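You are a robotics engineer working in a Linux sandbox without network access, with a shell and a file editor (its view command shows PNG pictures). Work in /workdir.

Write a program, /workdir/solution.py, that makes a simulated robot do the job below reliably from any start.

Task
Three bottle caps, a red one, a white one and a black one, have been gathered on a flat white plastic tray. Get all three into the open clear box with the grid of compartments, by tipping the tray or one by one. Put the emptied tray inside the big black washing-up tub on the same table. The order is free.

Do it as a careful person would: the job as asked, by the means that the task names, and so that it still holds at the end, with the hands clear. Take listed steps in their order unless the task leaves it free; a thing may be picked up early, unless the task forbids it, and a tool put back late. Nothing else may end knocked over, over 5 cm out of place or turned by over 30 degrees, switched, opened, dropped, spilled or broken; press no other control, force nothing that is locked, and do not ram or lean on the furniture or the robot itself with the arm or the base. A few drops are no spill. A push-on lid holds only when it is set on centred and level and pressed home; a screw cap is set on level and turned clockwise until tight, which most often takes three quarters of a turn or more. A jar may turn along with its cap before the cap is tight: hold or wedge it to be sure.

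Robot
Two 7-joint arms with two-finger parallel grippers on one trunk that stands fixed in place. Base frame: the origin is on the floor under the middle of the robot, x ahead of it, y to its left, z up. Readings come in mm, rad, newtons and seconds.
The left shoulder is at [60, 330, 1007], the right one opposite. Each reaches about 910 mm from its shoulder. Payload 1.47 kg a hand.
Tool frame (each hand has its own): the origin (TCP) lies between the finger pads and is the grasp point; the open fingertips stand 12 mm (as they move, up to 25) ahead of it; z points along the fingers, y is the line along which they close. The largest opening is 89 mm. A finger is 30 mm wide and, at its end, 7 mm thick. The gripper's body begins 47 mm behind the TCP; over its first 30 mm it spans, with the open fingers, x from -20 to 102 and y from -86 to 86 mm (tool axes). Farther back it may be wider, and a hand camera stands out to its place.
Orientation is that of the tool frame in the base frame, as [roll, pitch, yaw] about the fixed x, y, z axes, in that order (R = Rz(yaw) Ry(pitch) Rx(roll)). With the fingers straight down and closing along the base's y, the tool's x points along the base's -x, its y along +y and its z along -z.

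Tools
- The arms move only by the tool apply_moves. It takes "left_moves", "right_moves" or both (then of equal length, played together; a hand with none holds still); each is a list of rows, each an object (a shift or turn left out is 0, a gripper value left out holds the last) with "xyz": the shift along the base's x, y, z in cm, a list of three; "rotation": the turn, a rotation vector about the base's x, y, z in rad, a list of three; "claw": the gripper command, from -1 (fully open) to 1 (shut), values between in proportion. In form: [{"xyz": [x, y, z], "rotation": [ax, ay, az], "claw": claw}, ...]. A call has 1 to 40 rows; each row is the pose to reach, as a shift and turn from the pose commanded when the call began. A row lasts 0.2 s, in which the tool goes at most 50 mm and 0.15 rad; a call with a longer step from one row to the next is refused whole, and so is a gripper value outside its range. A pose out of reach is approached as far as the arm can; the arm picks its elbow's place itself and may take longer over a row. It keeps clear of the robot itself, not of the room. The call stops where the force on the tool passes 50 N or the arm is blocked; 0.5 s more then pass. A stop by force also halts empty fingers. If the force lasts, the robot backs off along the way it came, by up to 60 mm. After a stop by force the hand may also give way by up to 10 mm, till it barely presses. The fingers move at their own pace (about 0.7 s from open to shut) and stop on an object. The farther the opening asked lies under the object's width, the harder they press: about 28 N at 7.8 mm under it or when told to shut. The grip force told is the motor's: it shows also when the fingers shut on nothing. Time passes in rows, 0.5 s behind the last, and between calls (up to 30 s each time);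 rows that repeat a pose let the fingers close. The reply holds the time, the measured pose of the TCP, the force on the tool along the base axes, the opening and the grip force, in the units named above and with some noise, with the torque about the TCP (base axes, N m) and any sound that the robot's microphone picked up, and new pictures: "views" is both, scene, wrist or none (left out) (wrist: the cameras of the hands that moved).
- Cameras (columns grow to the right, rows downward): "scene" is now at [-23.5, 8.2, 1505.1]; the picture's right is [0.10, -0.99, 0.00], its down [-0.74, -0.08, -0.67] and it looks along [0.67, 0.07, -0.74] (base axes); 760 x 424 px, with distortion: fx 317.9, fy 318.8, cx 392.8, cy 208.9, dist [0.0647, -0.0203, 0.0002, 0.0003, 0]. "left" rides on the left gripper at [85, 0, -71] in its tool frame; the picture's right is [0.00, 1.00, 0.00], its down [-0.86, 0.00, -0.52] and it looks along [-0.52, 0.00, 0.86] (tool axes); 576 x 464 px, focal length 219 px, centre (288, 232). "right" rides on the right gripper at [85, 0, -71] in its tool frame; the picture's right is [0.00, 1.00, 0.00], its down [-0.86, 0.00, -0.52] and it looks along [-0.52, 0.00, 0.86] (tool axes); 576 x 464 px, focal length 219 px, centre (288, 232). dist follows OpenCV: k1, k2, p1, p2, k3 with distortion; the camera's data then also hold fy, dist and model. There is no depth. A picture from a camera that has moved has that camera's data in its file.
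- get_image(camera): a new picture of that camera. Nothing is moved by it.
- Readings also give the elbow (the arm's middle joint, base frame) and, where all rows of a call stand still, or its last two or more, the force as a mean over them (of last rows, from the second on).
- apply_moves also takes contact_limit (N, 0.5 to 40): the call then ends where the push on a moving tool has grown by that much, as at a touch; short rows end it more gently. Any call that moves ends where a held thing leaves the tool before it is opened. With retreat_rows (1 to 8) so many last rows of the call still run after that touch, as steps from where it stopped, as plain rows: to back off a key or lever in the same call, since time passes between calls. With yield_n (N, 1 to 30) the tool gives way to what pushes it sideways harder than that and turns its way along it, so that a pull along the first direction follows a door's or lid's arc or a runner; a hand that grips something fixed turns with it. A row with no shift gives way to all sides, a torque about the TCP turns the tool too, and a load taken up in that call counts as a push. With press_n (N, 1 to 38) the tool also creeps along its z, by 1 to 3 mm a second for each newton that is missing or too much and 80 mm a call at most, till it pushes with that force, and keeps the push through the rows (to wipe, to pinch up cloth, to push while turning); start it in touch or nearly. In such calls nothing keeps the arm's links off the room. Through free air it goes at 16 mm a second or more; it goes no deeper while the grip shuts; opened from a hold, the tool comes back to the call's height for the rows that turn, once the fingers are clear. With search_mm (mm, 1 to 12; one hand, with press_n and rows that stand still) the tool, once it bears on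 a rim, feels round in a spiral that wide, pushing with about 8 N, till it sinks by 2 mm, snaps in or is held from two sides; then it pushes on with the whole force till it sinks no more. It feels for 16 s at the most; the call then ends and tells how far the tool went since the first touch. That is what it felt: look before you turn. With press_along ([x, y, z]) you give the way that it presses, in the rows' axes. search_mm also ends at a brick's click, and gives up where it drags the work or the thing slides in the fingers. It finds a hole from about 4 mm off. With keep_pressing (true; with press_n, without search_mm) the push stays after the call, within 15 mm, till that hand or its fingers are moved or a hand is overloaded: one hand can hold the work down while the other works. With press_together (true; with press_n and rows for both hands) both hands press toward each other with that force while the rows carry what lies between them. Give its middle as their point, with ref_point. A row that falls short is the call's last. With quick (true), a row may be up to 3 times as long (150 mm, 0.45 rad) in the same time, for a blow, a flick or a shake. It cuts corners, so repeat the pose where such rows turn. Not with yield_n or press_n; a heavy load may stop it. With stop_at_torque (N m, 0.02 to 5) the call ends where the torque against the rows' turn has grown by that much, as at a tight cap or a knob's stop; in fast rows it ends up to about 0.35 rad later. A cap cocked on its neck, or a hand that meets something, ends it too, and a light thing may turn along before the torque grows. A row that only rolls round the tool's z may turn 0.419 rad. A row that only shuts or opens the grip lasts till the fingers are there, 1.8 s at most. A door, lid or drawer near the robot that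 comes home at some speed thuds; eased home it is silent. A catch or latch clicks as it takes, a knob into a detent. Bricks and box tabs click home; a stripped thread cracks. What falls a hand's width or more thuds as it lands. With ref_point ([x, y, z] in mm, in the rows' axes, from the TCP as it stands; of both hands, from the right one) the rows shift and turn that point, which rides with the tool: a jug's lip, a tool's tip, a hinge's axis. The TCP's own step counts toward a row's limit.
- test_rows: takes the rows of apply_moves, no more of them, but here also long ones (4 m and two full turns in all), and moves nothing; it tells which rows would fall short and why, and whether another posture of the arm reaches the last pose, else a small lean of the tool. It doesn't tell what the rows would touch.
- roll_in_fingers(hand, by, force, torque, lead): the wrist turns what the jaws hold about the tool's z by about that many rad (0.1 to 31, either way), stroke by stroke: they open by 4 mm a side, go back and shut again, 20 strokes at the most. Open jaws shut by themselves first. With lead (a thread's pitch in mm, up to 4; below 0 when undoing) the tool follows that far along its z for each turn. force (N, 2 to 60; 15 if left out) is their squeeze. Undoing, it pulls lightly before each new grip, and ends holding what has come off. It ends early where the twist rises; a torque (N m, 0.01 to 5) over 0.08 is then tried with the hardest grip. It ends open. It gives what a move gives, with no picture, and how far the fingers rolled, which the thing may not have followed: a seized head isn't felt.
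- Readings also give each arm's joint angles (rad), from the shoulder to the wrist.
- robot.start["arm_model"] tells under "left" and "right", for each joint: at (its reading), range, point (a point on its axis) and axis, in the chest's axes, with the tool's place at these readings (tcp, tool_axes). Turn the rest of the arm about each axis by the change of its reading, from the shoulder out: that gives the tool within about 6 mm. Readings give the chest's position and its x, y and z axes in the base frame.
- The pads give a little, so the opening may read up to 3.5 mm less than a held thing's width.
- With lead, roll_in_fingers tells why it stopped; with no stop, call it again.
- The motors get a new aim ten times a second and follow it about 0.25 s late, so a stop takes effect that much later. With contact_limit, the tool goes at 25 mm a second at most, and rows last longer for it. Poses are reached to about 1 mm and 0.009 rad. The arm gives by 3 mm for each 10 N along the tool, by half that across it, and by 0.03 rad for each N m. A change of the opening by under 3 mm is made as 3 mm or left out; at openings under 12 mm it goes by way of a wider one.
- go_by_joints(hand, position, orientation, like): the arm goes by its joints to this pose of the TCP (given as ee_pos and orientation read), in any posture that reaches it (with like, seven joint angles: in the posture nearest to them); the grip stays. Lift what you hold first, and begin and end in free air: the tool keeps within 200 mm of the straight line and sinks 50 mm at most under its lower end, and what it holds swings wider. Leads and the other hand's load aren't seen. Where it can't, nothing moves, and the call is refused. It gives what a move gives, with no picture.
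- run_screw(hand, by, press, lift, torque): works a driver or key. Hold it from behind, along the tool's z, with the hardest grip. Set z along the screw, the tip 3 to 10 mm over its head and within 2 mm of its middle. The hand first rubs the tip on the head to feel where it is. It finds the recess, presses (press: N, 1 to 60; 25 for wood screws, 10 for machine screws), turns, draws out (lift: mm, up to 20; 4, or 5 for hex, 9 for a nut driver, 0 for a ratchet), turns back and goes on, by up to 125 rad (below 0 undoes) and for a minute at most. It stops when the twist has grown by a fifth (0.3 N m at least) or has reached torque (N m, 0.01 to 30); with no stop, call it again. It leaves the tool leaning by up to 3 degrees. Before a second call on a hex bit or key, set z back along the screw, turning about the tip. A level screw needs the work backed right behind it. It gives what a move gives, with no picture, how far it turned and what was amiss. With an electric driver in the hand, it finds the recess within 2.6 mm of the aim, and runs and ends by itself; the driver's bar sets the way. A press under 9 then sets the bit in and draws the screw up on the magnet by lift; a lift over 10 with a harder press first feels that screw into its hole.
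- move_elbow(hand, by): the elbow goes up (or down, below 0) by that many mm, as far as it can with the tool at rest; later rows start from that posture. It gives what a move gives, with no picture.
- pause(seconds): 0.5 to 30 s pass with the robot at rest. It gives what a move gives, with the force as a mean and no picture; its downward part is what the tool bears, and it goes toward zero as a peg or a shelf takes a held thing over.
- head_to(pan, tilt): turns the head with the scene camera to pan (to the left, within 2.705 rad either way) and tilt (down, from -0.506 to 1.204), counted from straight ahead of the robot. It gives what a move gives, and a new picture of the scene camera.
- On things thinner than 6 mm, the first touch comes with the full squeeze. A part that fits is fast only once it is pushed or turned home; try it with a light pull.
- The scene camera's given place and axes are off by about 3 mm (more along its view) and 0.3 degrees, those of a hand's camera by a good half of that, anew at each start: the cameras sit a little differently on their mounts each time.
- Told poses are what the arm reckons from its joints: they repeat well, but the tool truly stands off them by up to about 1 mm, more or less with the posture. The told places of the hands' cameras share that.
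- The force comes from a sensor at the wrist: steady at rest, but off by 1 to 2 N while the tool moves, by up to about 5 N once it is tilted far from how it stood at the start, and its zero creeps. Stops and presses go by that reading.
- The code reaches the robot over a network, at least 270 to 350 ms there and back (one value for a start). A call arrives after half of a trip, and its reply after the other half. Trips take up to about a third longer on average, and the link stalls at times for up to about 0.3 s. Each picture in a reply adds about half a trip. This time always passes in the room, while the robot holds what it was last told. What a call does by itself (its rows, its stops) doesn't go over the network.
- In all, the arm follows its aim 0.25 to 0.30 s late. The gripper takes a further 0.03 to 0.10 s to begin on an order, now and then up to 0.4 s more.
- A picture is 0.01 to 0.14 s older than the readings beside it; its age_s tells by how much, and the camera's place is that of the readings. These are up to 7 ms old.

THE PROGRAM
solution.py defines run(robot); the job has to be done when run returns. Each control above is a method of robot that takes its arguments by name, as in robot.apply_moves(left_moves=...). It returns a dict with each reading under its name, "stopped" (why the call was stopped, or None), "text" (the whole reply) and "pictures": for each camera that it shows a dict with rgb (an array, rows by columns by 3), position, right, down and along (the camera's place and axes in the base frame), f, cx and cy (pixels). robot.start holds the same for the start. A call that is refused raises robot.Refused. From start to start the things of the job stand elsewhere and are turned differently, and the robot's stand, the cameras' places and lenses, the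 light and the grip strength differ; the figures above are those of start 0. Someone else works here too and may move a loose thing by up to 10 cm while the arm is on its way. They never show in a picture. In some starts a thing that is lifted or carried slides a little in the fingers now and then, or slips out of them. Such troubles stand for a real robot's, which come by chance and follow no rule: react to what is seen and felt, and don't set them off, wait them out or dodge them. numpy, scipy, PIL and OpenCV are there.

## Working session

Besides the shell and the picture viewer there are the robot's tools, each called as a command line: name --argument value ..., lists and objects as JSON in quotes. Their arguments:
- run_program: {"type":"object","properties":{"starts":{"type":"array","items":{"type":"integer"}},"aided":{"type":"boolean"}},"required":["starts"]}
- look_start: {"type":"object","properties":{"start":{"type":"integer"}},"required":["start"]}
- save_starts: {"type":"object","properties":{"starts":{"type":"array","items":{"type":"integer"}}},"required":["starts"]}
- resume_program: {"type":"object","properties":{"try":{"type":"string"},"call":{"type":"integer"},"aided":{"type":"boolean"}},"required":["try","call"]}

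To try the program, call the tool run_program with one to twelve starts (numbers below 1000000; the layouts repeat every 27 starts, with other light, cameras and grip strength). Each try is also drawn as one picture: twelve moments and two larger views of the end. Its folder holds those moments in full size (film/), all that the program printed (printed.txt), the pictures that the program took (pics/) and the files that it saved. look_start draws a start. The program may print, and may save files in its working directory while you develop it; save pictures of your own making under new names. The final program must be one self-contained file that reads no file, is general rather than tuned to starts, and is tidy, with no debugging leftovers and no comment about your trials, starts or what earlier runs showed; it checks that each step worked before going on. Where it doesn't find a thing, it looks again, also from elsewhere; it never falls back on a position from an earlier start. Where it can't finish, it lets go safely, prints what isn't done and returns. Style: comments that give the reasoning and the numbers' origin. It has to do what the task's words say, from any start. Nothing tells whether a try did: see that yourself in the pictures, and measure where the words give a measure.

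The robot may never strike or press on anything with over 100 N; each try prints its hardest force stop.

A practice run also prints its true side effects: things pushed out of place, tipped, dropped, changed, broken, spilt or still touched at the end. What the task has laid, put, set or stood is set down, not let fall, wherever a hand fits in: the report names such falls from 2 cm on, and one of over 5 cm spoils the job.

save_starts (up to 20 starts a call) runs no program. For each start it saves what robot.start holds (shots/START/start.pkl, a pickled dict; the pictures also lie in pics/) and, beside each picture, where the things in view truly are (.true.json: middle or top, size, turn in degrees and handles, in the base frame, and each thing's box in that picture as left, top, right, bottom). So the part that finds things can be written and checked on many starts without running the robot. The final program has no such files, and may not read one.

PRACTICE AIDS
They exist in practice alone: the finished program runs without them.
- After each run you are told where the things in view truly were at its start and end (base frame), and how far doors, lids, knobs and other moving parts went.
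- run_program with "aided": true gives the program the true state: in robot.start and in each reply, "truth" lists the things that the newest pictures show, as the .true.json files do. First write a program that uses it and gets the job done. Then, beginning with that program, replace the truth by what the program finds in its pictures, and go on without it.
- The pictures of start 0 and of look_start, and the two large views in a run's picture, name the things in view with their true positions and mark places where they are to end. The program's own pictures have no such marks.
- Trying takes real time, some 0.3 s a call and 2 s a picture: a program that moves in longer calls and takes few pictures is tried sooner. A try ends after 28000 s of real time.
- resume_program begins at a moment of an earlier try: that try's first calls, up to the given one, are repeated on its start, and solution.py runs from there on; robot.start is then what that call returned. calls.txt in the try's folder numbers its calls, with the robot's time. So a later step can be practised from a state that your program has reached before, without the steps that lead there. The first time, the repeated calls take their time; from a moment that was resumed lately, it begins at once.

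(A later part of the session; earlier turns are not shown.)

```bash
cd /workdir; cat src/40_job.py
```

```text
# ----------------------------------------------------------------------------
# The job
# ----------------------------------------------------------------------------
HOVER = 58.0            # over a grasp: the fingertips are then well above any cap
TILTS = np.radians(np.arange(-20, 41, 4))   # of the hand that holds a cap
OVERHANG = 58.0         # of the tray: 37 under a slanted finger, the rest keeps it off the table
GRIP_AT = np.array([10.0, -15.0])   # the TCP from the middle of the tray's near side
BITE = 30.0             # how far the fingertips then reach in from that side
STEEP = np.radians(50)  # the tray goes into the tub so steeply that the hand stays over the rim


def tray_balls(half):
    """The tray's rim, in its own frame."""
    rim, _ = outline(half - 6, TRAY_CORNER - 6, 56)
    return np.c_[rim + UP * TRAY_THICK / 2, np.full(len(rim), 8.0)]


def facing(tray, direction):
    """The tray's place with x across the side that lies most nearly in `direction`,
    and its half sizes in these axes."""
    quarters = round(wrap(direction - tray.yaw) / (np.pi / 2))
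    half = TRAY_HALF[::-1] if quarters % 2 else TRAY_HALF
    return replace(tray, yaw=wrap(tray.yaw + quarters * np.pi / 2)), half


def grip_point(half):
    """Where the TCP lies in the frame of the tray that it holds."""
    return np.array([GRIP_AT[0] - half[0], GRIP_AT[1], TRAY_THICK / 2])


def hand_level(slant):
    """In the tray's axes: pads on its faces, fingers turned by `slant` from x toward -y.
    The camera is on their right, which is away from the table."""
    along = np.array([np.cos(slant), -np.sin(slant), 0.0])
    return np.c_[np.cross(-UP, along), -UP, along]


def tips_at(point, R, width):
    """The TCP's place that brings the middle between the fingertips to a point."""
    return point - R[..., 2] * tip_ahead(width)


def tip_drop(tilt):
    """How far a fingertip's corner lies under its middle; a finger is 30 wide."""
    return 15 * np.abs(np.sin(tilt))


def cap_foot_to_tips(tilt):
    """The fingertips take a cap 6 mm over its foot, or higher to keep their corners off it."""
    return np.maximum(6.0, 2.5 + tip_drop(tilt))


def held_cap(colour, tilt):
    """A ball for the cap, in the frame of the tool that holds it."""
    across, high = CAPS[colour]
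    middle = hand_down(0, tilt)[2] * (high / 2 - cap_foot_to_tips(tilt)) + UP * tip_ahead(across)
    return np.array([[*middle, 0.4 * across]])


class Job:
    def __init__(self, robot):
        self.robot = robot
        self.readings = dict(robot.start)
        self.left = Arm(robot, "left", self.readings)
        self.right = Arm(robot, "right", self.readings)
        self.tray = self.box = self.tub = self.edge = None
        self.edge_seen = False
        self.table_z, self.table_felt = TABLE_GUESS, False
        self.head_shift = np.zeros(3)   # the head camera's error, as the hand camera shows it
        self.caps = {}          # colour -> Place, of those seen outside the box
        self.cell_of = {}       # colour -> compartment, of those seen in the box
        self.tray_done = False

    # ---------------------------------------------------------------- the room
    def room(self, table=True, box=True, tray=True):
        """What the arms must keep clear of."""
        blocks = lid_blocks(self.box) + [block(self.edge, [FREE_STRIP + 200, 0, 150], [200, 1500, 150]),
                                         upright_block(self.tub, TUB_HALF, TUB_HIGH)]
        if table:
            blocks.append(block(self.edge, [450, 0, -75], [450, 1500, 75]))
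        if box:
            blocks.append(upright_block(self.box, BOX_HALF, BOX_HIGH))
        if tray:
            blocks.append(upright_block(self.tray, TRAY_HALF, TRAY_THICK))
        return blocks

    def cap_blocks(self, but=None):
        """Two crossed squares under each cap make a star that is close to its circle."""
        return [upright_block(replace(place, yaw=yaw), [0.42 * CAPS[colour][0]] * 2, CAPS[colour][1])
                for colour, place in self.caps.items() if colour != but for yaw in (0, np.pi / 4)]

    def over_table(self, load, start):
        """A test for poses: the load's middle stays over the table, so that it cannot fall
        to the floor. It may be as near to the edge as it is at the start."""
        def deep(p, R):
            return self.edge.to_local(p + R @ load[:, :3].mean(axis=0))[..., 0]

        least = min(60.0, deep(*start) - 3)
        return lambda p, R: deep(p, R) > least

    def carry(self, arm, goal):
        """Slower than an empty hand; the wide tray gets more room, as it may shift in the fingers."""
        if arm is self.left:
            blocks, margin = self.room(tray=False) + [RIGHT_SHOULDER_BLOCK], 28
        else:
            blocks, margin = self.room() + self.cap_blocks(), 22
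        if arm.gripping:
            arm.travel(goal, blocks, margin=margin, step=25, allowed=self.over_table(arm.load, arm.pose))
        if not arm.gripping:
            raise Setback(f"the {arm.hand} hand has lost its load")

    def let_go(self, arm):
        """Sets what a hand still holds down where it was taken, or else under the hand."""
        if arm.hold and arm.gripping:
            p, R = arm.hold.pose
            try:
                self.carry(arm, (p + UP * 25, R))
            except Setback as why:
                print(why)
            if arm.gripping:
                arm.feel(arm.shifted(UP * (p[2] - 15 - arm.pose[0][2])), force=3, step=3)
            arm.fingers(arm.hold.opening)
            arm.back_off(arm.hold.away)
        arm.hold = None

    def withdraw(self, arm):
        """To the parking pose: round the things if their places are known, else over them."""
        if self.edge:
            try:
                return arm.travel(parking(arm.hand), self.room() + self.cap_blocks())
            except Setback as why:
                print(why)
        arm.park()

    def set_table_height(self, z):
        rise, self.table_z = UP * (z - self.table_z), z
        self.tray, self.box, self.tub, self.edge = (
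            place.shifted(rise) for place in (self.tray, self.box, self.tub, self.edge))
        self.caps = {colour: place.shifted(rise) for colour, place in self.caps.items()}

    def feel_table(self, pose, gap):
        """Goes down past a pose at which the fingertips should be `gap` over what lies below,
        and corrects the table's height by where they touch. Tells the correction."""
        p, R = pose
        if not self.right.feel((p - UP * (gap + 9), R), force=3):
            return 0.0
        error = self.right.pose[0][2] - (p[2] - gap)
        if error > 8:
            raise Setback("something is under the fingers")
        self.set_table_height(self.table_z + error)
        self.table_felt = True
        return error

    # ---------------------------------------------------------------- looking
    def head_view(self, picture=None):
        picture = picture or self.robot.get_image(camera="scene")["pictures"]["scene"]
        return View(picture, np.vstack([self.left.bulk(), self.right.bulk()]), self.head_shift)

    def survey(self):
        """Finds tray, box and tub with the head camera, turning the head for what it misses.
        Then the hand camera, which is more exact, looks at the tray; the head's error there is
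        much the same all over the table. Gives that view."""
        found = {}
        for pan, tilt in ((0.0, 0.75), (-0.4, 0.75), (0.4, 0.75), (0.0, 0.5), (0.0, 1.0)):
            self.readings.update(self.robot.head_to(pan=pan, tilt=tilt))
            found = find_things(self.head_view(self.readings["pictures"]["scene"]), self.table_z, found)
            if len(found) == 3:
                break
        if (pan, tilt) != (0.0, 0.75):
            self.readings.update(self.robot.head_to(pan=0.0, tilt=0.75))
        if len(found) < 3:
            raise Setback("not found: " + ", ".join(sorted({"tray", "box", "tub"} - set(found))))
        self.tray, self.box, self.tub = found["tray"], found["box"], found["tub"]
        if not self.edge_seen:      # till it is seen from above: just short of the nearest thing
            self.edge = Place(min(self.tray.x - 130, self.tub.x - 170), 0.0, self.table_z)
        view = self.look_at_tray()
        error = self.tray.origin - found["tray"].origin
        if np.linalg.norm(error) < 22:      # else it was moved between the two looks
            self.head_shift += error
            self.box, self.tub = self.box.shifted(error), self.tub.shifted(error)
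        return view

    def look_down_at(self, arm, point, distance, yaw=None):
        """A view from about `distance` over a point, with the point in the part of the
        picture that the fingers leave free: 14 degrees above its middle."""
        toward = np.arctan2(*(point - SHOULDER[arm.hand])[1::-1])
        yaw = toward if yaw is None else yaw
        options = np.array([(yaw + swing, tilt, far) for swing in np.radians(np.arange(-90, 91, 15))
                            for tilt in np.radians([17, 25, 35, 45, 55]) for far in (0, 30, 60, 100)])
        R = np.array([hand_down(a, tilt) for a, tilt, _ in options])
        sight = R @ [-np.sin(np.radians(17)), 0, np.cos(np.radians(17))]
        p = point - sight * (distance + options[:, 2:]) - R @ CAMERA_AT
        blocks = self.room() + self.cap_blocks()
        gap = clearance(arm.hand, p, R, hand_balls(OPEN), blocks)
        cost = 0.3 * np.abs(options[:, 0] - yaw) + options[:, 1] + options[:, 2] / 250
        cost[gap < 28] = np.inf
        best = np.argmin(cost)
        if np.isinf(cost[best]):
            raise Setback("no place to look from")
        arm.travel((p[best], R[best]), blocks, OPEN)
        return arm.look()

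    def look_at_tray(self):
        """The tray and the table's edge, from straight above."""
        for _ in range(3):
            last = self.tray
            view = self.look_down_at(self.right, last.origin - [25, 0, 0], 270, self.edge.yaw)
            tray = find_again(TRAY, view, last)
            if tray is None:
                break
            self.tray = tray
            if tray.apart(last) < 30:
                if not self.edge_seen and (edge := find_edge(view, tray)):
                    self.edge, self.edge_seen = edge, True
                return view
        raise Setback("the tray is not where it was")

    def cap_in(self, view, colour):
        return find_cap(view, colour, table_spots(view, self.tray, self.box, self.tub, self.edge))

    def note_caps(self, view, colours):
        """Updates those of these caps that a view shows outside the box, and tells which."""
        seen = {colour: place for colour in colours if (place := self.cap_in(view, colour))}
        self.caps.update(seen)
        return seen

    def free_cells(self):
        return [k for k in range(len(CELLS)) if k not in self.cell_of.values()]

    def search_cap(self, colour, lost_at):
        """Looks where the cap was lost, on the tray, in the box and then along the table.
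        Tray and box are located anew in each view, as they may be what was moved."""
        spots = [np.r_[lost_at[:2], self.table_z], self.tray.origin, self.box.origin]
        sweep = [self.edge.to_base([deep, along, 0]) for deep in (90, 270)
                 for along in self.edge.to_local(self.tray.origin)[1] + np.array([-220, 0, 220, 400])]
        for spot in spots + sorted(sweep, key=lambda other: np.linalg.norm(other - spots[0])):
            try:
                view = self.look_down_at(self.right, spot, 240)
            except Setback:
                continue
            self.box = find_again(BOX_NEAR, view, self.box, 0.5) or self.box
            self.tray = find_again(TRAY, view, self.tray, 0.5) or self.tray
            if colour in self.note_caps(view, [c for c in CAPS if c not in self.cell_of]):
                return
            cell = cell_with_cap(view, colour, self.box, list(range(len(CELLS))))
            if cell is not None:
                self.cell_of[colour] = cell
                return

    # ---------------------------------------------------------------- the caps
    def releases(self, colour, tilts):
        """Ways to set a cap into a free compartment, the best first: (cell, tilt, TCP pose in
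        the box's frame). Upright and deep is best; where the box is far or its lid is in the
        way, the hand tilts, lets go a little higher, or keeps to the side away from the lid."""
        across, _ = CAPS[colour]
        width = across + 4
        spare = 0.45 * (CELL_HALF - across / 2)
        options = np.array([(cell, yaw, tilt, higher, aside)
                            for cell in self.free_cells() for yaw in np.radians(np.arange(0, 360, 15))
                            for tilt in tilts
                            for higher, aside in ((0, 0), (9, 0), (18, 0), (9, spare), (22, spare))])
        cell, yaw, tilt, higher, aside = options.T
        local = np.array([hand_down(a, t) for a, t in zip(yaw, tilt)])
        # Only the thin last 10 mm of the fingers fit in beside a cap.
        deepest = BOX_HIGH - 10 * np.cos(tilt) + tip_drop(tilt)
        at = tips_at(np.c_[CELLS[cell.astype(int)] - np.outer(aside, [0, 1]), deepest + higher], local, width)
        p, R = self.box.to_base(at), self.box.axes @ local
        others = self.room(box=False, tray=False)
        gap = np.minimum.reduce([
            clearance("right", p, R, hand_balls(width), others),
            clearance("right", p + UP * 42, R, hand_balls(width), others),
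            clearance("right", p, R, body_balls(width), self.room(tray=False)) + 6])
        cost = (np.degrees(np.abs(tilt)) + 1.2 * higher + 1.5 * aside + 3 * np.maximum(0, 24 - gap)
                + 5 * np.abs(np.sin(2 * yaw)) + 2 * roll_of("right", p, R))
        for k in np.argsort(cost):
            if gap[k] > 10:
                yield int(cell[k]), tilt[k], (at[k], local[k])

    def grasp(self, colour, tilt):
        """The best way to take a cap with the hand so tilted: (TCP pose, opening), or None.
        The fingers open less where the cap has neighbours, and come closer to them at a pinch."""
        cap, across = self.caps[colour], CAPS[colour][0]
        R = np.array([hand_down(yaw, tilt) for yaw in np.radians(np.arange(0, 360, 7.5))])
        p = tips_at(cap.origin + UP * cap_foot_to_tips(tilt), R, across)
        things = self.room(table=False, tray=False)
        for spare, least in ((22, 12), (14, 12), (8, 12), (12, 3)):
            width = across + spare
            gap = np.minimum.reduce([
                clearance("right", p, R, hand_balls(width), things),
                clearance("right", p + UP * HOVER, R, hand_balls(width), things),
                clearance("right", p, R, body_balls(width), self.room()) + 4,
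                clearance("right", p, R, hand_balls(width), self.cap_blocks(but=colour)) + 9])
            best = np.argmax(np.minimum(gap, 22) - 3 * roll_of("right", p, R))
            if gap[best] > least:
< truncated lines 297-335 >
...lanned.origin
        self.caps[colour] = seen
        arm.move((p + UP * 30, R), step=15)
        if self.table_felt:
            arm.move((p, R), step=5, touch=4)
        else:
            gap = cap_foot_to_tips(tilt) - tip_drop(tilt) + (tip_ahead(across) - tip_ahead(width)) * np.cos(tilt)
            p = p + UP * self.feel_table((p, R), gap)
            arm.move((p, R), step=5)
        # The jaws centre it in one direction only, so it must not have been moved meanwhile.
        seen = self.cap_in(arm.look(), colour)
        if seen and seen.apart(self.caps[colour]) > 9:
            raise Setback(f"the {colour} cap has been moved")
        arm.fingers(across - 6)     # a firm hold, short of the full squeeze
        if not arm.gripping:        # on its side it is narrower
            arm.fingers(0)
        if not arm.gripping:
            arm.fingers(width)
            raise Setback(f"missed the {colour} cap")
        del self.caps[colour]
        arm.hold = Hold(held_cap(colour, tilt), (p, R), width, UP * HOVER)
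        arm.move((p + UP * HOVER, R), step=15)
        return tilt

    def box_has_stayed(self):
        """Locates the box from over a compartment. So near, only a part of it shows; that will
        do to confirm its place, but a new place is taken from higher up."""
        def same(box):
            return box and box.apart(last) < 14 and abs(wrap(box.yaw - last.yaw)) < 0.1

        last = self.box
        box = find_again(BOX_NEAR, self.right.look(), last, 0.12)
        if not same(box):
            self.right.back_off(UP * 140)
            box = find_again(BOX_NEAR, self.right.look(), last) or find_again(BOX, self.head_view(), last)
        if box is None:
            raise Setback("the box is not where it was")
        self.box = box
        return same(box)

    def put_cap(self, colour, tilt):
        arm = self.right
        for _ in range(4):      # the box, too, may be moved meanwhile
            plan = self.reachable_release(colour, tilt, arm.pose)
            if plan is None:
                raise Setback("no compartment is in reach")
            cell, at, local = plan
            self.carry(arm, self.over_box(at, local))
            if self.box_has_stayed():
                break
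        else:
            raise Setback("the box does not stay put")
        self.carry(arm, self.over_box(at, local))
        p, R = self.box.to_base(at), self.box.axes @ local
        if arm.feel((p, R), force=3, step=3):
            # Cap or finger has met a screw or a partition: ease off, so as not to drag the box.
            if arm.pose[0][2] - p[2] > 22:
                raise Setback(f"the {colour} cap did not go in")
            arm.move(arm.shifted(UP * 2))
        arm.fingers(max(arm.width, CAPS[colour][0]) + 4)
        arm.hold = None
        arm.move(self.over_box(at, local), step=10)
        if cell_with_cap(arm.look(), colour, self.box, [cell]) is None:
            raise Setback(f"the {colour} cap is not seen in its compartment")
        self.cell_of[colour] = cell

    def move_cap(self, colour):
        """After a setback the hand is emptied and the cap is looked for afresh."""
        arm, lost_at = self.right, self.tray.origin
        for _ in range(6):
            if colour not in self.caps:
                self.search_cap(colour, lost_at)
            if colour not in self.caps:     # it is in the box, or nowhere to be seen
                return
            try:
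                return self.put_cap(colour, self.take_cap(colour))
            except Setback as why:
                print(why)
                arm.back_off(UP * 30)
                self.let_go(arm)
                self.caps.pop(colour, None)
                lost_at = arm.pose[0]

    def empty_tray(self):
        """Moves the caps, till a look at the tray shows none left there."""
        view = self.survey()
        for rounds_left in (2, 1, 0):
            self.caps = {}
            for colour in self.note_caps(view, CAPS):
                self.cell_of.pop(colour, None)
            missing = [colour for colour in CAPS if colour not in self.cell_of]
            if not missing or not rounds_left:
                break
            for colour in missing:
                self.move_cap(colour)
            view = self.look_at_tray()
        if any(within(self.tray, TRAY_HALF, cap.origin) for cap in self.caps.values()):
            raise Setback("a cap is still on the tray")

    # ---------------------------------------------------------------- the tray
    def tray_grip(self, tray):
        """The left hand's hold on the side of the tray that overhangs, or None:
        (the tray's place turned to face the table, its half sizes, the fingers' slant).
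        Slanted fingers keep the wrist off the robot's other arm."""
        tray, half = facing(tray, self.edge.yaw)
        blocks = self.room(tray=False) + [RIGHT_SHOULDER_BLOCK]
        for slant in np.radians([38, 45, 30, 52, 20, 10]):
            p, R = tray.to_base(grip_point(half)), tray.axes @ hand_level(slant)
            poses = np.array([p, p - 65 * R[:, 2]]), np.array([R, R])
            if clearance("left", *poses, hand_balls(60), blocks).min() > 7:
                return tray, half, slant
        return None

    def slide_is_clear(self, start, end):
        rim = tray_balls(facing(self.tray, start.yaw)[1])[:, :3]
        swept = np.vstack([(1 - k) * start.to_base(rim) + k * end.to_base(rim) for k in np.linspace(0.2, 1, 9)])
        return not (within(self.box, BOX_HALF, swept, 12).any() or within(self.tub, TUB_HALF, swept).any())

    def next_slide(self):
        """Where to slide the tray next on its way to a place at the edge that the left hand
        can take it from: straight out if it can, else first along the table."""
        tray, half = facing(self.tray, self.edge.yaw)
        deep, along, _ = self.edge.to_local(tray.origin)
        # Its middle stays 34 mm or more inside the edge, so that it cannot tip.
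        goal_deep = half[0] - OVERHANG

        def at(x, y, yaw):
            return Place(*self.edge.to_base([x, y, 0]), yaw)

        for aside in sorted(range(-400, 401, 20), key=abs):
            goal = at(goal_deep, along + aside, self.edge.yaw)
            if not self.tray_grip(at(goal_deep + 5, along + aside, self.edge.yaw)):
                continue
            for corner in (at(deep, along + aside, tray.yaw), at(goal_deep, along, self.edge.yaw)):
                if self.slide_is_clear(tray, corner) and self.slide_is_clear(corner, goal):
                    return corner if corner.apart(tray) > 8 else goal
        raise Setback("no way to slide the tray to the table's edge")

    def slide_tray(self, goal):
        """Sets two fingertips down behind the tray and draws it along. With two points on a
        straight side it follows the hand, also round a curve of 200 mm radius."""
        arm, width = self.right, 64.0
        shift = goal.origin - self.tray.origin
        tray, half = facing(self.tray, np.arctan2(-shift[1], -shift[0]))
        most = np.linalg.norm(shift) / 200
        goal = replace(goal, yaw=tray.yaw + np.clip(wrap(goal.yaw - tray.yaw, np.pi / 2), -most, most))
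        for tilt, yaw in product(np.radians([0, 8, -8, 16, -16, 24, -24, 32, 40]), (0, np.pi)):
            # The fingers' edges are 15 mm from their middle; they come down 14 mm behind the tray.
            local = hand_down(yaw, tilt)
            start, end = ((place.to_base(tips_at([half[0] + 15 + gap, 0, tip_drop(tilt) + 3], local, width)),
                           place.axes @ local) for place, gap in ((tray, 14), (goal, 12 * abs(np.sin(tilt)))))
            poses = between(start, end, [0, 0, 0.25, 0.5, 0.75, 1, 1])
            poses[0][[0, -1]] += UP * 35
            if min(clearance("right", *poses, hand_balls(width), self.room(table=False, tray=False)).min(),
                   clearance("right", *poses, body_balls(width), self.room()).min()) > 10:
                break
        else:
            raise Setback("no room for the fingers behind the tray")
        p, R = start
        arm.travel((p + UP * 35, R), self.room(), width)
        arm.move((p + UP * 18, R), step=10)
        error = UP * self.feel_table(start, 3)
        arm.move((p + error, R))
        arm.move((end[0] + error, end[1]), step=8)
        self.tray = Place(goal.x, goal.y, self.table_z, self.tray.yaw + goal.yaw - tray.yaw)
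        arm.move(arm.shifted(goal.axes[:, 0] * 8 + UP * 35), step=10)

    def bring_tray_to_edge(self):
        for _ in range(6):
            if self.tray_grip(self.tray):
                return
            self.slide_tray(self.next_slide())
            self.look_at_tray()
        raise Setback("the tray would not come to the edge")

    def check_tray_at(self, place):
        seen = find_again(TRAY, self.head_view(), place)
        if seen is None or seen.apart(place) > 13:
            raise Setback("the tray is not where it should be")

    def take_tray(self):
        """Tells the tray's half sizes as it is held, and the fingers' slant."""
        arm = self.left
        tray, half, slant = self.tray_grip(self.tray)
        p, R = tray.to_base(grip_point(half)), tray.axes @ hand_level(slant)
        away = -65 * R[:, 2]
        arm.travel((p + away, R), self.room() + [RIGHT_SHOULDER_BLOCK], 60)
        self.check_tray_at(self.tray)
        try:
            arm.move((p, R), step=5, touch=5)
            self.check_tray_at(self.tray)
            arm.fingers(0)
            if not arm.gripping or arm.width > TRAY_THICK + 8:
                raise Setback("missed the tray")
        except Setback:
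            arm.fingers(60)
            arm.back_off(p + away - arm.pose[0])
            raise
        rim = tray_balls(half)
        arm.hold = Hold(np.c_[(rim[:, :3] - grip_point(half)) @ hand_level(slant), rim[:, 3]], (p, R), 60, away)
        arm.move((p + UP * 25, R), step=8)
        return half, slant

    def lay_tray(self, half, slant):
        """The hand cannot lie level in the tub. So the tray's far side is stood on the floor
        by the left wall, the jaws open, and the near side rides down on the lower finger."""
        arm = self.left

        def slope(angle):
            return self.tub.axes @ about_z(np.pi / 2) @ turn([0, angle, 0])

        def foot(short):
            return self.tub.to_base([0, TUB_FOOT[1] - short, TUB_FLOOR])

        def on_finger(short, angle, ramp, slant, bite, width=OPEN):
            """The tray at `angle`, its near side `bite` up from the tip of the lower finger,
            which slopes by `ramp`."""
            side = foot(short) + slope(angle) @ [-2 * half[0], -8, 0]
            R = slope(ramp) @ hand_level(slant)
            tip = side + slope(ramp) @ [bite, -bite * np.tan(slant), 0]
            return tip - R @ [0, width / 2, tip_ahead(width)], R

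        for _ in range(3):      # the tub may be moved meanwhile
            self.tub = replace(self.tub, yaw=wrap(self.tub.yaw, np.pi))
            p = foot(15) + slope(STEEP) @ (grip_point(half) - [half[0], 0, 0])
            R = slope(STEEP) @ hand_level(slant)
            self.carry(arm, (p + self.tub.axes @ [0, -25, TUB_HIGH + 28], R))
            seen = find_again(TUB, self.head_view(), self.tub)
            if seen is None or seen.apart(self.tub) < 18:
                break
            self.tub = seen
        else:
            raise Setback("the tub does not stay put")
        try:
            # The tray may have slid out by most of the bite, so the last 35 mm are felt.
            arm.move((p + self.tub.axes @ [0, -18, 33], R), step=5, touch=5)
            arm.feel((p - UP * 3, R), force=2.5)
            arm.fingers(17)
            arm.hold = None
            widths = np.linspace(17, OPEN, 10).tolist()
            arm.play([on_finger(15, STEEP, STEEP, slant, BITE, width) for width in widths], widths)
            # The finger slopes little while the tray is high, so that it does not push the tray
            # away; at the end it stands steeper, to keep the hand's linkage off the right wall.
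            deg = np.pi / 180
            stages = np.array([[15, STEEP, STEEP, slant, BITE],
                               [9, 30 * deg, 54 * deg, min(slant, 28 * deg), BITE],
                               [7, 11 * deg, 60 * deg, 20 * deg, BITE],
                               [7, 6.5 * deg, 68 * deg, 20 * deg, 14]])
            arm.play([on_finger(*(a + (b - a) * k)) for a, b in zip(stages, stages[1:])
                      for k in np.linspace(0, 1, 13)[1:]])
            arm.move(arm.shifted(-30 * slope(68 * deg)[:, 0]), step=5)
        finally:
            arm.play(arm.line(arm.shifted(self.tub.axes @ [0, 20, 150]), 25))

    def check_tub(self):
        """With the hand camera from two heights, then with the head."""
        for distance in (300, 400):
            if tray_in_tub(self.look_down_at(self.left, self.tub.origin, distance), self.tub):
                return True
        self.withdraw(self.left)
        return tray_in_tub(self.head_view(), self.tub)

    def move_tray(self):
        """After a setback the tray is put back, if it is still held, and looked for afresh."""
        for attempt in range(4):
            try:
                if attempt:
                    self.survey()
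                self.bring_tray_to_edge()
                self.withdraw(self.right)
                self.lay_tray(*self.take_tray())
            except Setback as why:
                print(why)
                self.let_go(self.left)
                self.right.back_off(UP * 30)
                self.withdraw(self.right)
            self.tray_done = self.check_tub()
            if self.tray_done:
                return

    # ---------------------------------------------------------------- all of it
    def do(self):
        if not self.left.park():    # the other arm may be in its way
            self.right.park()
            self.left.park()
        self.right.park()
        for attempts_left in (2, 1, 0):
            try:
                self.empty_tray()
                break
            except Setback as why:
                if not attempts_left:
                    raise
                print(why)
                self.withdraw(self.right)
        self.move_tray()

    def finish(self):
        """Empties both hands and takes them clear."""
        for arm in (self.right, self.left):
            self.let_go(arm)
            if way_length(arm.pose, parking(arm.hand)) > 20:
                self.withdraw(arm)


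def run(robot):
    job = Job(robot)
    for part in (job.do, job.finish):
        try:
            part()
        except (Setback, robot.Refused) as why:
            print(f"stopped: {why}")
    undone = [f"the {colour} cap was not seen in the box" for colour in CAPS if colour not in job.cell_of]
    if not job.tray_done:
        undone.append("the tray was not seen lying in the tub")
    print("NOT DONE: " + "; ".join(undone) if undone else "Done: the caps are in the box, the tray is in the tub.")
```

```bash
cd /workdir; cat src/20_vision.py
```

```text
# ----------------------------------------------------------------------------
# Seeing. There is no depth, but every thing has a known shape and stands on a
# known plane. So its outline is projected into the picture for many places,
# and the place wins at which the picture's edges run along that outline.
# ----------------------------------------------------------------------------
class View:
    """A picture with its camera. `hidden` are balls that block the sight, such as the fingers;
    `shift` corrects the camera's told place."""

    def __init__(self, picture, hidden=(), shift=0.0):
        self.picture = picture
        self.eye = np.array(picture["position"], float) + shift
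        self.axes = np.c_[picture["right"], picture["down"], picture["along"]]
        # Logarithms turn exposure and shade into offsets; the 8 drowns the grain in the dark.
        red, green, blue = np.log(picture["rgb"].astype(np.float32) + 8).transpose(2, 0, 1)
        light = (red + green + blue) / 3
        self.layers = {"light": light, "dark": -light, "red": red - (green + blue) / 2,
                       "green": green - (red + blue) / 2}
        self.open = np.zeros(light.shape, np.float32)
        self.open[3:-3, 3:-3] = 1
        for ball in hidden:
            depth = (ball[:3] - self.eye) @ self.axes[:, 2]
            if depth > ball[3]:
                middle = tuple(int(v) for v in self.pixels(ball[:3]))
                cv2.circle(self.open, middle, int(picture["f"] * ball[3] / depth) + 3, 0, -1)
        self.slopes = {}

    def pixels(self, points):
        x, y, depth = np.moveaxis((points - self.eye) @ self.axes, -1, 0)
        x, y = x / np.maximum(depth, 1), y / np.maximum(depth, 1)
        k1, k2, p1, p2, k3 = self.picture.get("dist", np.zeros(5))
        r = np.minimum(x * x + y * y, 3)    # far outside the picture the lens model folds back
        gain = 1 + r * (k1 + r * (k2 + r * k3))
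        x, y = (x * gain + 2 * p1 * x * y + p2 * (r + 2 * x * x),
                y * gain + 2 * p2 * x * y + p1 * (r + 2 * y * y))
        f = self.picture["f"]
        return np.clip(np.stack([self.picture["cx"] + f * x,
                                 self.picture["cy"] + self.picture.get("fy", f) * y], -1), -9999, 9999)

    @staticmethod
    def read(image, pixels):
        flat = pixels.reshape(-1, 2).astype(np.float32)
        rows = np.resize(flat, (len(flat) // 512 + 1, 512, 2))      # remap takes no long rows
        values = cv2.remap(image, rows, None, cv2.INTER_LINEAR).reshape(-1, *image.shape[2:])
        return values[:len(flat)].reshape(pixels.shape[:-1] + image.shape[2:])

    def shows(self, points):
        return self.read(self.open, self.pixels(points)) > 0.9

    def level(self, layer, points):
        """A layer's value at points; nan where they are hidden."""
        return np.where(self.shows(points), self.read(self.layers[layer], self.pixels(points)), np.nan)

    def slope(self, layer, blur):
        """The layer's gradient, scaled so that a sharp step of 1 gives 1."""
        if (layer, blur) not in self.slopes:
            down, right = np.gradient(cv2.GaussianBlur(self.layers[layer], (0, 0), blur))
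            self.slopes[layer, blur] = np.dstack([right, down]) * np.float32(2.5 * blur)
        return self.slopes[layer, blur]

    def blur_for(self, step, point):
        """The blur, in pixels, that lets a search in steps of `step` mm miss nothing."""
        size = 0.6 * step * self.picture["f"] / np.linalg.norm(point - self.eye)
        return 2.0 ** np.round(np.log2(max(size, 1)))


def slab(half, corner, high, count, origin=(0, 0, 0), axes=np.eye(3), foot=None, without=None):
    """The upper and the lower rim of a slab with rounded corners, as rows of (point, way along
    the rim, normal of the face, normal of the side). `without` is a side to leave out."""
    top, normal = outline(np.array(half, float), corner, count)
    base = top if foot is None else top * [*(foot / half), 1]
    side = unit(normal * high - UP * np.sum((top - base) * normal, axis=1, keepdims=True))
    rims = np.concatenate([np.stack([points, np.cross(face, normal), face + 0 * normal, side], axis=1)
                           for points, face in ((top + UP * high, UP), (base, -UP))])
    if without is not None:
        rims = rims[rims[:, 3] @ without < 0.9]
    rims = rims @ axes.T
    rims[:, 0] += origin
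    return rims


@dataclass(frozen=True)
class Shape:
    rims: np.ndarray
    layer: str              # it stands out from its surroundings in this layer
    period: float           # the turn after which it looks the same; 0 if it is round
    least: float            # the mean agreement that it takes to be believed
    faint: float = 0.12     # edges with a smaller step count for less

    @property
    def radius(self):
        return np.linalg.norm(self.rims[:, 0, :2], axis=1).max()

    def agreement(self, view, places, blur, faint=None):
        """For places (n x 4), how well the picture's edges follow the outline: the sum over its
        points of -1 to 1, the number of points that show, and the number it has."""
        points, along, face, side = self.rims.transpose(1, 0, 2)
        axes = turn(places[:, 3:] * UP)
        eye = np.einsum("ni,nij->nj", view.eye - places[:, :3], axes)
        # A rim lies on the outline where just one of the two surfaces that meet in it shows.
        sense = (np.sign(eye @ face.T - np.sum(face * points, axis=1))
                 - np.sign(eye @ side.T - np.sum(side * points, axis=1))) / 2
        which, k = np.nonzero(sense)
        at = places[which, :3] + np.einsum("nij,nj->ni", axes[which], points[k])
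        pixels = view.pixels(at)
        way = unit(view.pixels(at + np.einsum("nij,nj->ni", axes[which], along[k])) - pixels)
        slope = view.read(view.slope(self.layer, blur), pixels)
        inward = sense[which, k] * (slope[:, 0] * way[:, 1] - slope[:, 1] * way[:, 0])
        fit = inward / np.sqrt(np.sum(slope ** 2, axis=1) + (faint or self.faint) ** 2)
        shown = view.read(view.open, pixels)
        return [np.bincount(which, weights, len(places)) for weights in (fit * shown, shown, None)]

    def score(self, view, places, blur):
        """A point that shows and does not agree speaks against a place; a hidden one is silent."""
        parts = [self.agreement(view, places[k:k + 4000], blur) for k in range(0, len(places), 4000)]
        return np.concatenate([fit - 0.25 * shown for fit, shown, _ in parts])

    def settle(self, view, place, step):
        """Climbs to the nearest best place, in ever smaller steps and with ever less blur."""
        swings = (0, -1 / self.radius, 1 / self.radius) if self.period else (0,)
        moves = np.array(list(product((0, -1, 1), (0, -1, 1), (0,), swings)))
        for _ in range(60):
            # Strong edges must not level off here, or the peak would be flat.
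            fit, _, _ = self.agreement(view, place + step * moves, view.blur_for(step, place[:3]), 0.8)
            best = np.argmax(fit)
            place, step = place + step * moves[best], step if best else step / 2
            if step < 0.3:
                break
        return place

    def peaks(self, view, places, step):
        """The eight best of places that lie `step` apart, no two of them next to each other."""
        score = self.score(view, places, view.blur_for(step, places[:, :3].mean(axis=0)))
        for _ in range(8):
            if np.isfinite(score.max()):
                peak = places[np.argmax(score)]
                swing = np.abs(wrap(places[:, 3] - peak[3], self.period or 1)) * self.radius
                score[np.maximum(np.linalg.norm(places[:, :2] - peak[:2], axis=1), swing) < 2.5 * step] = -np.inf
                yield self.settle(view, peak, step / 2)

    def best(self, view, places, share, accept=lambda place: True):
        """(score, place) of the best of these exact places. The place is None if none is to
        be believed; for that, at least `share` of its outline has to show."""
        best = 0.0, None
        for place in places:
            (fit,), (shown,), (count,) = self.agreement(view, place[None], view.blur_for(2.5, place[:3]))
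            score = (fit - 0.4 * shown) / count
            if DEBUG: print('   ', place.round(1), round(fit / max(shown, 1), 2), round(shown / count, 2), round(score, 3), accept(Place(*place)))  #DEV
            if shown > share * count and fit > self.least * shown and score > best[0] and accept(Place(*place)):
                best = score, Place(*place)
                LAST[:2] = fit / shown, shown / count  #DEV
        return best


DEBUG = False  #DEV
LAST = [0, 0]  #DEV
# Shapes are as large as they look, which for tray and caps is up to 2 mm off what the fingers feel.
TRAY = Shape(slab(TRAY_HALF + 1.7, TRAY_CORNER - 2.5, TRAY_THICK, 64), "light", np.pi, 0.6)
LID_AXES = turn([np.pi / 2 - LID_LEAN, 0.0, 0.0])   # its y runs up the lid, its z toward the box
BOX = Shape(np.concatenate([
    slab(BOX_HALF, BOX_CORNER, BOX_HIGH, 72, foot=BOX_HALF - [2, 1], without=[0, 1, 0]),
    slab([BOX_HALF[0], LID_LONG / 2], BOX_CORNER, LID_THICK, 48, axes=LID_AXES, without=[0, -1, 0],
         origin=HINGE + LID_AXES @ [0, LID_LONG / 2, -LID_THICK]),
    slab(LATCH_HALF, 2, 2, 16, axes=LID_AXES, without=[0, -1, 0],
         origin=HINGE + LID_AXES @ [0, LID_LONG + LATCH_HALF[1], 7])]), "light", 2 * np.pi, 0.45)
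# From near by, the partitions show as well. A compartment is a slab's upper rim turned inside out.
BOX_NEAR = replace(BOX, least=0.4, rims=np.concatenate([BOX.rims] + [
    slab([CELL_HALF] * 2, 2, CELL_HIGH, 16, origin=[*cell, 0])[:16] * [[1], [-1], [1], [-1]]
    for cell in CELLS]))
# The tub's glossy rim is as bright as the table, so it is the dark mouth inside it that shows.
TUB = Shape(np.concatenate([
    slab(TUB_MOUTH, TUB_CORNER, TUB_HIGH + 3, 80, foot=TUB_FOOT - [0, 4]),
    slab(TUB_MOUTH, TUB_CORNER, 0.1, 60, origin=UP * (TUB_HIGH + 3))]), "dark", np.pi, 0.5)
CAP_LOOKS = {"white": (22.0, 16.0, "light"), "red": (19.0, 22.0, "red"), "black": (15.5, 20.0, "dark")}


def cap_shapes(colour):
    """A cap that stands either way up and one on its side, each with the height of its middle."""
    radius, high, layer = CAP_LOOKS[colour]
    on_side = slab([radius] * 2, radius, high, 32, [0, high / 2, CAPS[colour][0] / 2], turn([np.pi / 2, 0, 0]))
    return [(Shape(slab([radius] * 2, radius, high, 32), layer, 0, 0.65), 0.75 * high),
            (Shape(on_side, layer, np.pi, 0.75), radius)]


def grid(xs, ys, z, yaws=(0.0,)):
    return np.stack(np.meshgrid(xs, ys, z, yaws, indexing="ij"), axis=-1).reshape(-1, 4)


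def span(middle, reach, step):
    return middle + step * np.arange(-(reach // step), reach // step + 1)


def turned(shape, spots, step):
    """Each of the spots (n x 3) with every turn of the shape, its rim going by `step`."""
    yaws = np.arange(0, shape.period, step / shape.radius) if shape.period else [0.0]
    return np.vstack([np.c_[spots, np.full(len(spots), yaw)] for yaw in yaws])


def within(place, half, points, margin=0.0):
    return np.all(np.abs(place.to_local(points)[..., :2]) < half + margin, axis=-1)


def find_things(view, z, found):
    """Adds what a picture of the whole table shows of tray, box and tub to those found."""
    step = 12.0
    spots = grid(np.arange(380, 1000, step), np.arange(-750, 750, step), z)[:, :3]
    spots = spots[view.shows(spots)]
    smooth = view.read(cv2.medianBlur(view.layers["light"], 5), view.pixels(spots))
    table = np.median(smooth)       # most of that region is table top
    found = dict(found)
    for name, shape, likely in (("tray", TRAY, smooth > table + 0.3), ("box", BOX, smooth > table + 0.15),
                                ("tub", TUB, smooth < table - 0.5)):
        for other in found.values():
            likely &= np.linalg.norm(spots - other.origin, axis=1) > 150
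        if name not in found and likely.any():
            _, place = shape.best(view, shape.peaks(view, turned(shape, spots[likely], 1.5 * step), step), 0.6)
            if place:
                found[name] = place
    return found


def find_again(shape, view, last, share=0.3):
    """A thing that is where it was last seen or has been moved from there; None if not seen."""
    step = 12.0
    places = grid(span(last.x, MOVED, step), span(last.y, MOVED, step), last.z,
                  span(last.yaw, 0.6, step / shape.radius))
    unmoved = shape.settle(view, np.r_[last.origin, last.yaw], 4.0)
    score, place = shape.best(view, [unmoved], share)
    # That it was moved has to be shown by a third of its outline, and by a clear lead.
    other_score, other = shape.best(view, shape.peaks(view, places, step), max(share, 0.33))
    return other if other_score > 1.1 * score else place


def looks_like(colour, view, middles, contrast):
    """Whether the colour round these points (n x 3) is the cap's. Black and white are judged
    against a ring outside it, from which they have to differ by `contrast`."""
    ring = outline(np.ones(2), 1.0, 8)[0] * CAPS[colour][0]
    inner, outer = (view.pixels(middles[:, None] + size * ring) for size in (0.15, 0.85))
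    redness, light, around = (np.median(view.read(view.layers[layer], pixels), axis=1)
                              for layer, pixels in (("red", inner), ("light", inner), ("light", outer)))
    LAST[2:] = (light - around)[:1]  #DEV
    # Red caps read 0.6 to 1.1 in redness, all else under 0.25.
    right = {"red": redness > 0.4, "black": (redness < 0.3) & (light < around - contrast),
             "white": (redness < 0.3) & (light > around + contrast)}[colour]
    return right & view.shows(middles)


def find_white_top(view, spots):
    """On the tray the white cap has no outline of one sign. But its top is an even disc, 41 mm
    across, and all round it the light changes one way or the other: at the bevel, in its shadow."""
    soft = cv2.GaussianBlur(view.layers["light"], (0, 0), 0.8)
    rings = np.array([12, 17, 21, 22.5, 24])[:, None, None] * outline(np.ones(2), 1.0, 24)[0]

    def rimmed(tops):
        pixels = view.pixels(tops[:, None, None] + rings)
        light, shown = view.read(soft, pixels), view.read(view.open, pixels).min(axis=1) > 0.9
        count = np.maximum(shown.sum(axis=1), 16)       # a third of it may be hidden
        rough = np.sqrt(np.sum(shown * (light[:, 1] - light[:, 0]) ** 2, axis=1) / count)
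        change = np.abs(light[:, 2:] - light[:, 1:2]).max(axis=1)
        return np.sum(shown * change ** 2 / (change ** 2 + (0.005 + 2 * rough[:, None]) ** 2), axis=1) / count

    top = UP * CAPS["white"][1]
    tops = spots[looks_like("white", view, spots + top, -0.25)] + top
    for keep, step in ((300, 1.5), (10, 0.5)):
        if not len(tops):
            return None
        tops = tops[np.argsort(-rimmed(tops))[:keep]]
        tops = (tops[:, None] + grid(span(0, step, step), span(0, step, step), 0)[:, :3]).reshape(-1, 3)
    score = rimmed(tops)
    LAST[:2] = score.max(), 9  #DEV
    # The cap scores 0.85 or more, corners of the tray and of the box up to 0.78.
    return Place(*(tops[np.argmax(score)] - top)) if score.max() > 0.81 else None


def find_cap(view, colour, spots, contrast=0.35):
    """A cap at one of the spots (n x 3, about 4 mm apart), or None."""
    if colour == "white" and (cap := find_white_top(view, spots)):
        return cap
    found = [(0.0, None)]
    for shape, middle in cap_shapes(colour):
        def coloured(place):
            return looks_like(colour, view, (place.origin + UP * middle)[None], contrast)[0]

        likely = spots[looks_like(colour, view, spots + UP * middle, contrast)]
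        if len(likely):
            found.append(shape.best(view, shape.peaks(view, turned(shape, likely, 8), 4.0), 0.45, coloured))
    return max(found, key=lambda pair: pair[0])[1]


def table_spots(view, tray, box, tub, edge):
    """Where a cap can stand within 330 mm of the camera's foot: on the tray or the free table,
    and not behind the box, its lid or the tub, whose parts could be taken for it."""
    spots = grid(span(view.eye[0], 330, 4), span(view.eye[1], 330, 4), edge.z)[:, :3]
    deep, on_tray = edge.to_local(spots)[:, 0], within(tray, TRAY_HALF, spots)
    spots[on_tray, 2] += TRAY_THICK
    spots = spots[(on_tray | (deep > 0)) & (deep < FREE_STRIP - 20)]
    for middle, axes, half in [*lid_blocks(box), upright_block(box, BOX_HALF + 5, BOX_HIGH),
                               upright_block(tub, TUB_HALF - 15, TUB_HIGH)]:
        # The share of the line of sight at which it enters and leaves each pair of faces.
        eye, sight = (view.eye - middle) @ axes, (spots + UP * 15 - view.eye) @ axes + 1e-6
        enters, leaves = np.sort([(-half - eye) / sight, (half - eye) / sight], axis=0)
        spots = spots[np.maximum(enters.max(axis=1), 0) > np.minimum(leaves.min(axis=1), 1)]
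    return spots


def cell_with_cap(view, colour, box, cells):
    """The one of these compartments in which the cap lies, or None. Screws lie 4 to 8 mm
    over the table there, and the cap's middle cannot come closer to a wall than its radius."""
    play = CELL_HALF - CAPS[colour][0] / 2 + 5
    spots = np.vstack([grid(span(u, play, 3), span(v, play, 3), 7.0)[:, :3] for u, v in CELLS[cells]])
    cap = find_cap(view, colour, box.to_base(spots))
    if cap is None:
        return None
    off = np.abs(CELLS[cells] - box.to_local(cap.origin)[:2]).max(axis=1)
    return cells[np.argmin(off)] if off.min() < play + 5 else None


def find_edge(view, tray):
    """The table's front edge in a picture from above, as a place whose x points into the table:
    the line across which the colour changes all along it. Bands 4 to 16 mm to either side are
    compared, so that the thin gaps between the planks do not count."""
    along = np.r_[-300:-125:8, 125:300:8]       # left and right of the tray, which may cover it

    def change(places, depths):
        axes = turn(places[:, 3:] * UP)
        line = places[:, None, :3] + along[:, None] * axes[:, None, :, 1]
        inside, outside = (line[:, :, None] + side * np.array(depths)[:, None] * axes[:, None, None, :, 0]
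                           for side in (1, -1))
        steps = [np.median(view.level(layer, outside), axis=2) - np.median(view.level(layer, inside), axis=2)
                 for layer in ("light", "green")]
        size = np.hypot(steps[0], 4 * steps[1])     # the ground is greener; hue steps are small
        size = size / np.hypot(size, 0.35)
        return np.nansum(size, axis=1), np.isfinite(size).sum(axis=1)

    places = grid(np.arange(tray.x - 300, tray.x, 4), tray.y, tray.z, np.radians(np.arange(-20, 21, 1.0)))
    total, shown = change(places, [4, 10, 16])
    best = np.argmax(total - 0.4 * shown)
    if shown[best] < 12 or total[best] < 0.5 * shown[best]:
        return None
    x, _, _, yaw = places[best]
    places = grid(span(x, 8, 0.5), tray.y, tray.z, span(yaw, 0.03, 0.004))
    return Place(*places[np.argmax(change(places, [1.5])[0])])


def tray_in_tub(view, tub):
    """In the tub's shade the tray is grey, but still well lighter than the black floor."""
    spots = tub.to_base(grid(span(0, 40, 8), span(0, 70, 8), TUB_FLOOR)[:, :3])
    _, tray = TRAY.best(view, TRAY.peaks(view, turned(TRAY, spots, 12), 8.0), 0.3,
                        lambda place: within(tub, TUB_FOOT - 45, place.origin))
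    return tray is not None
```

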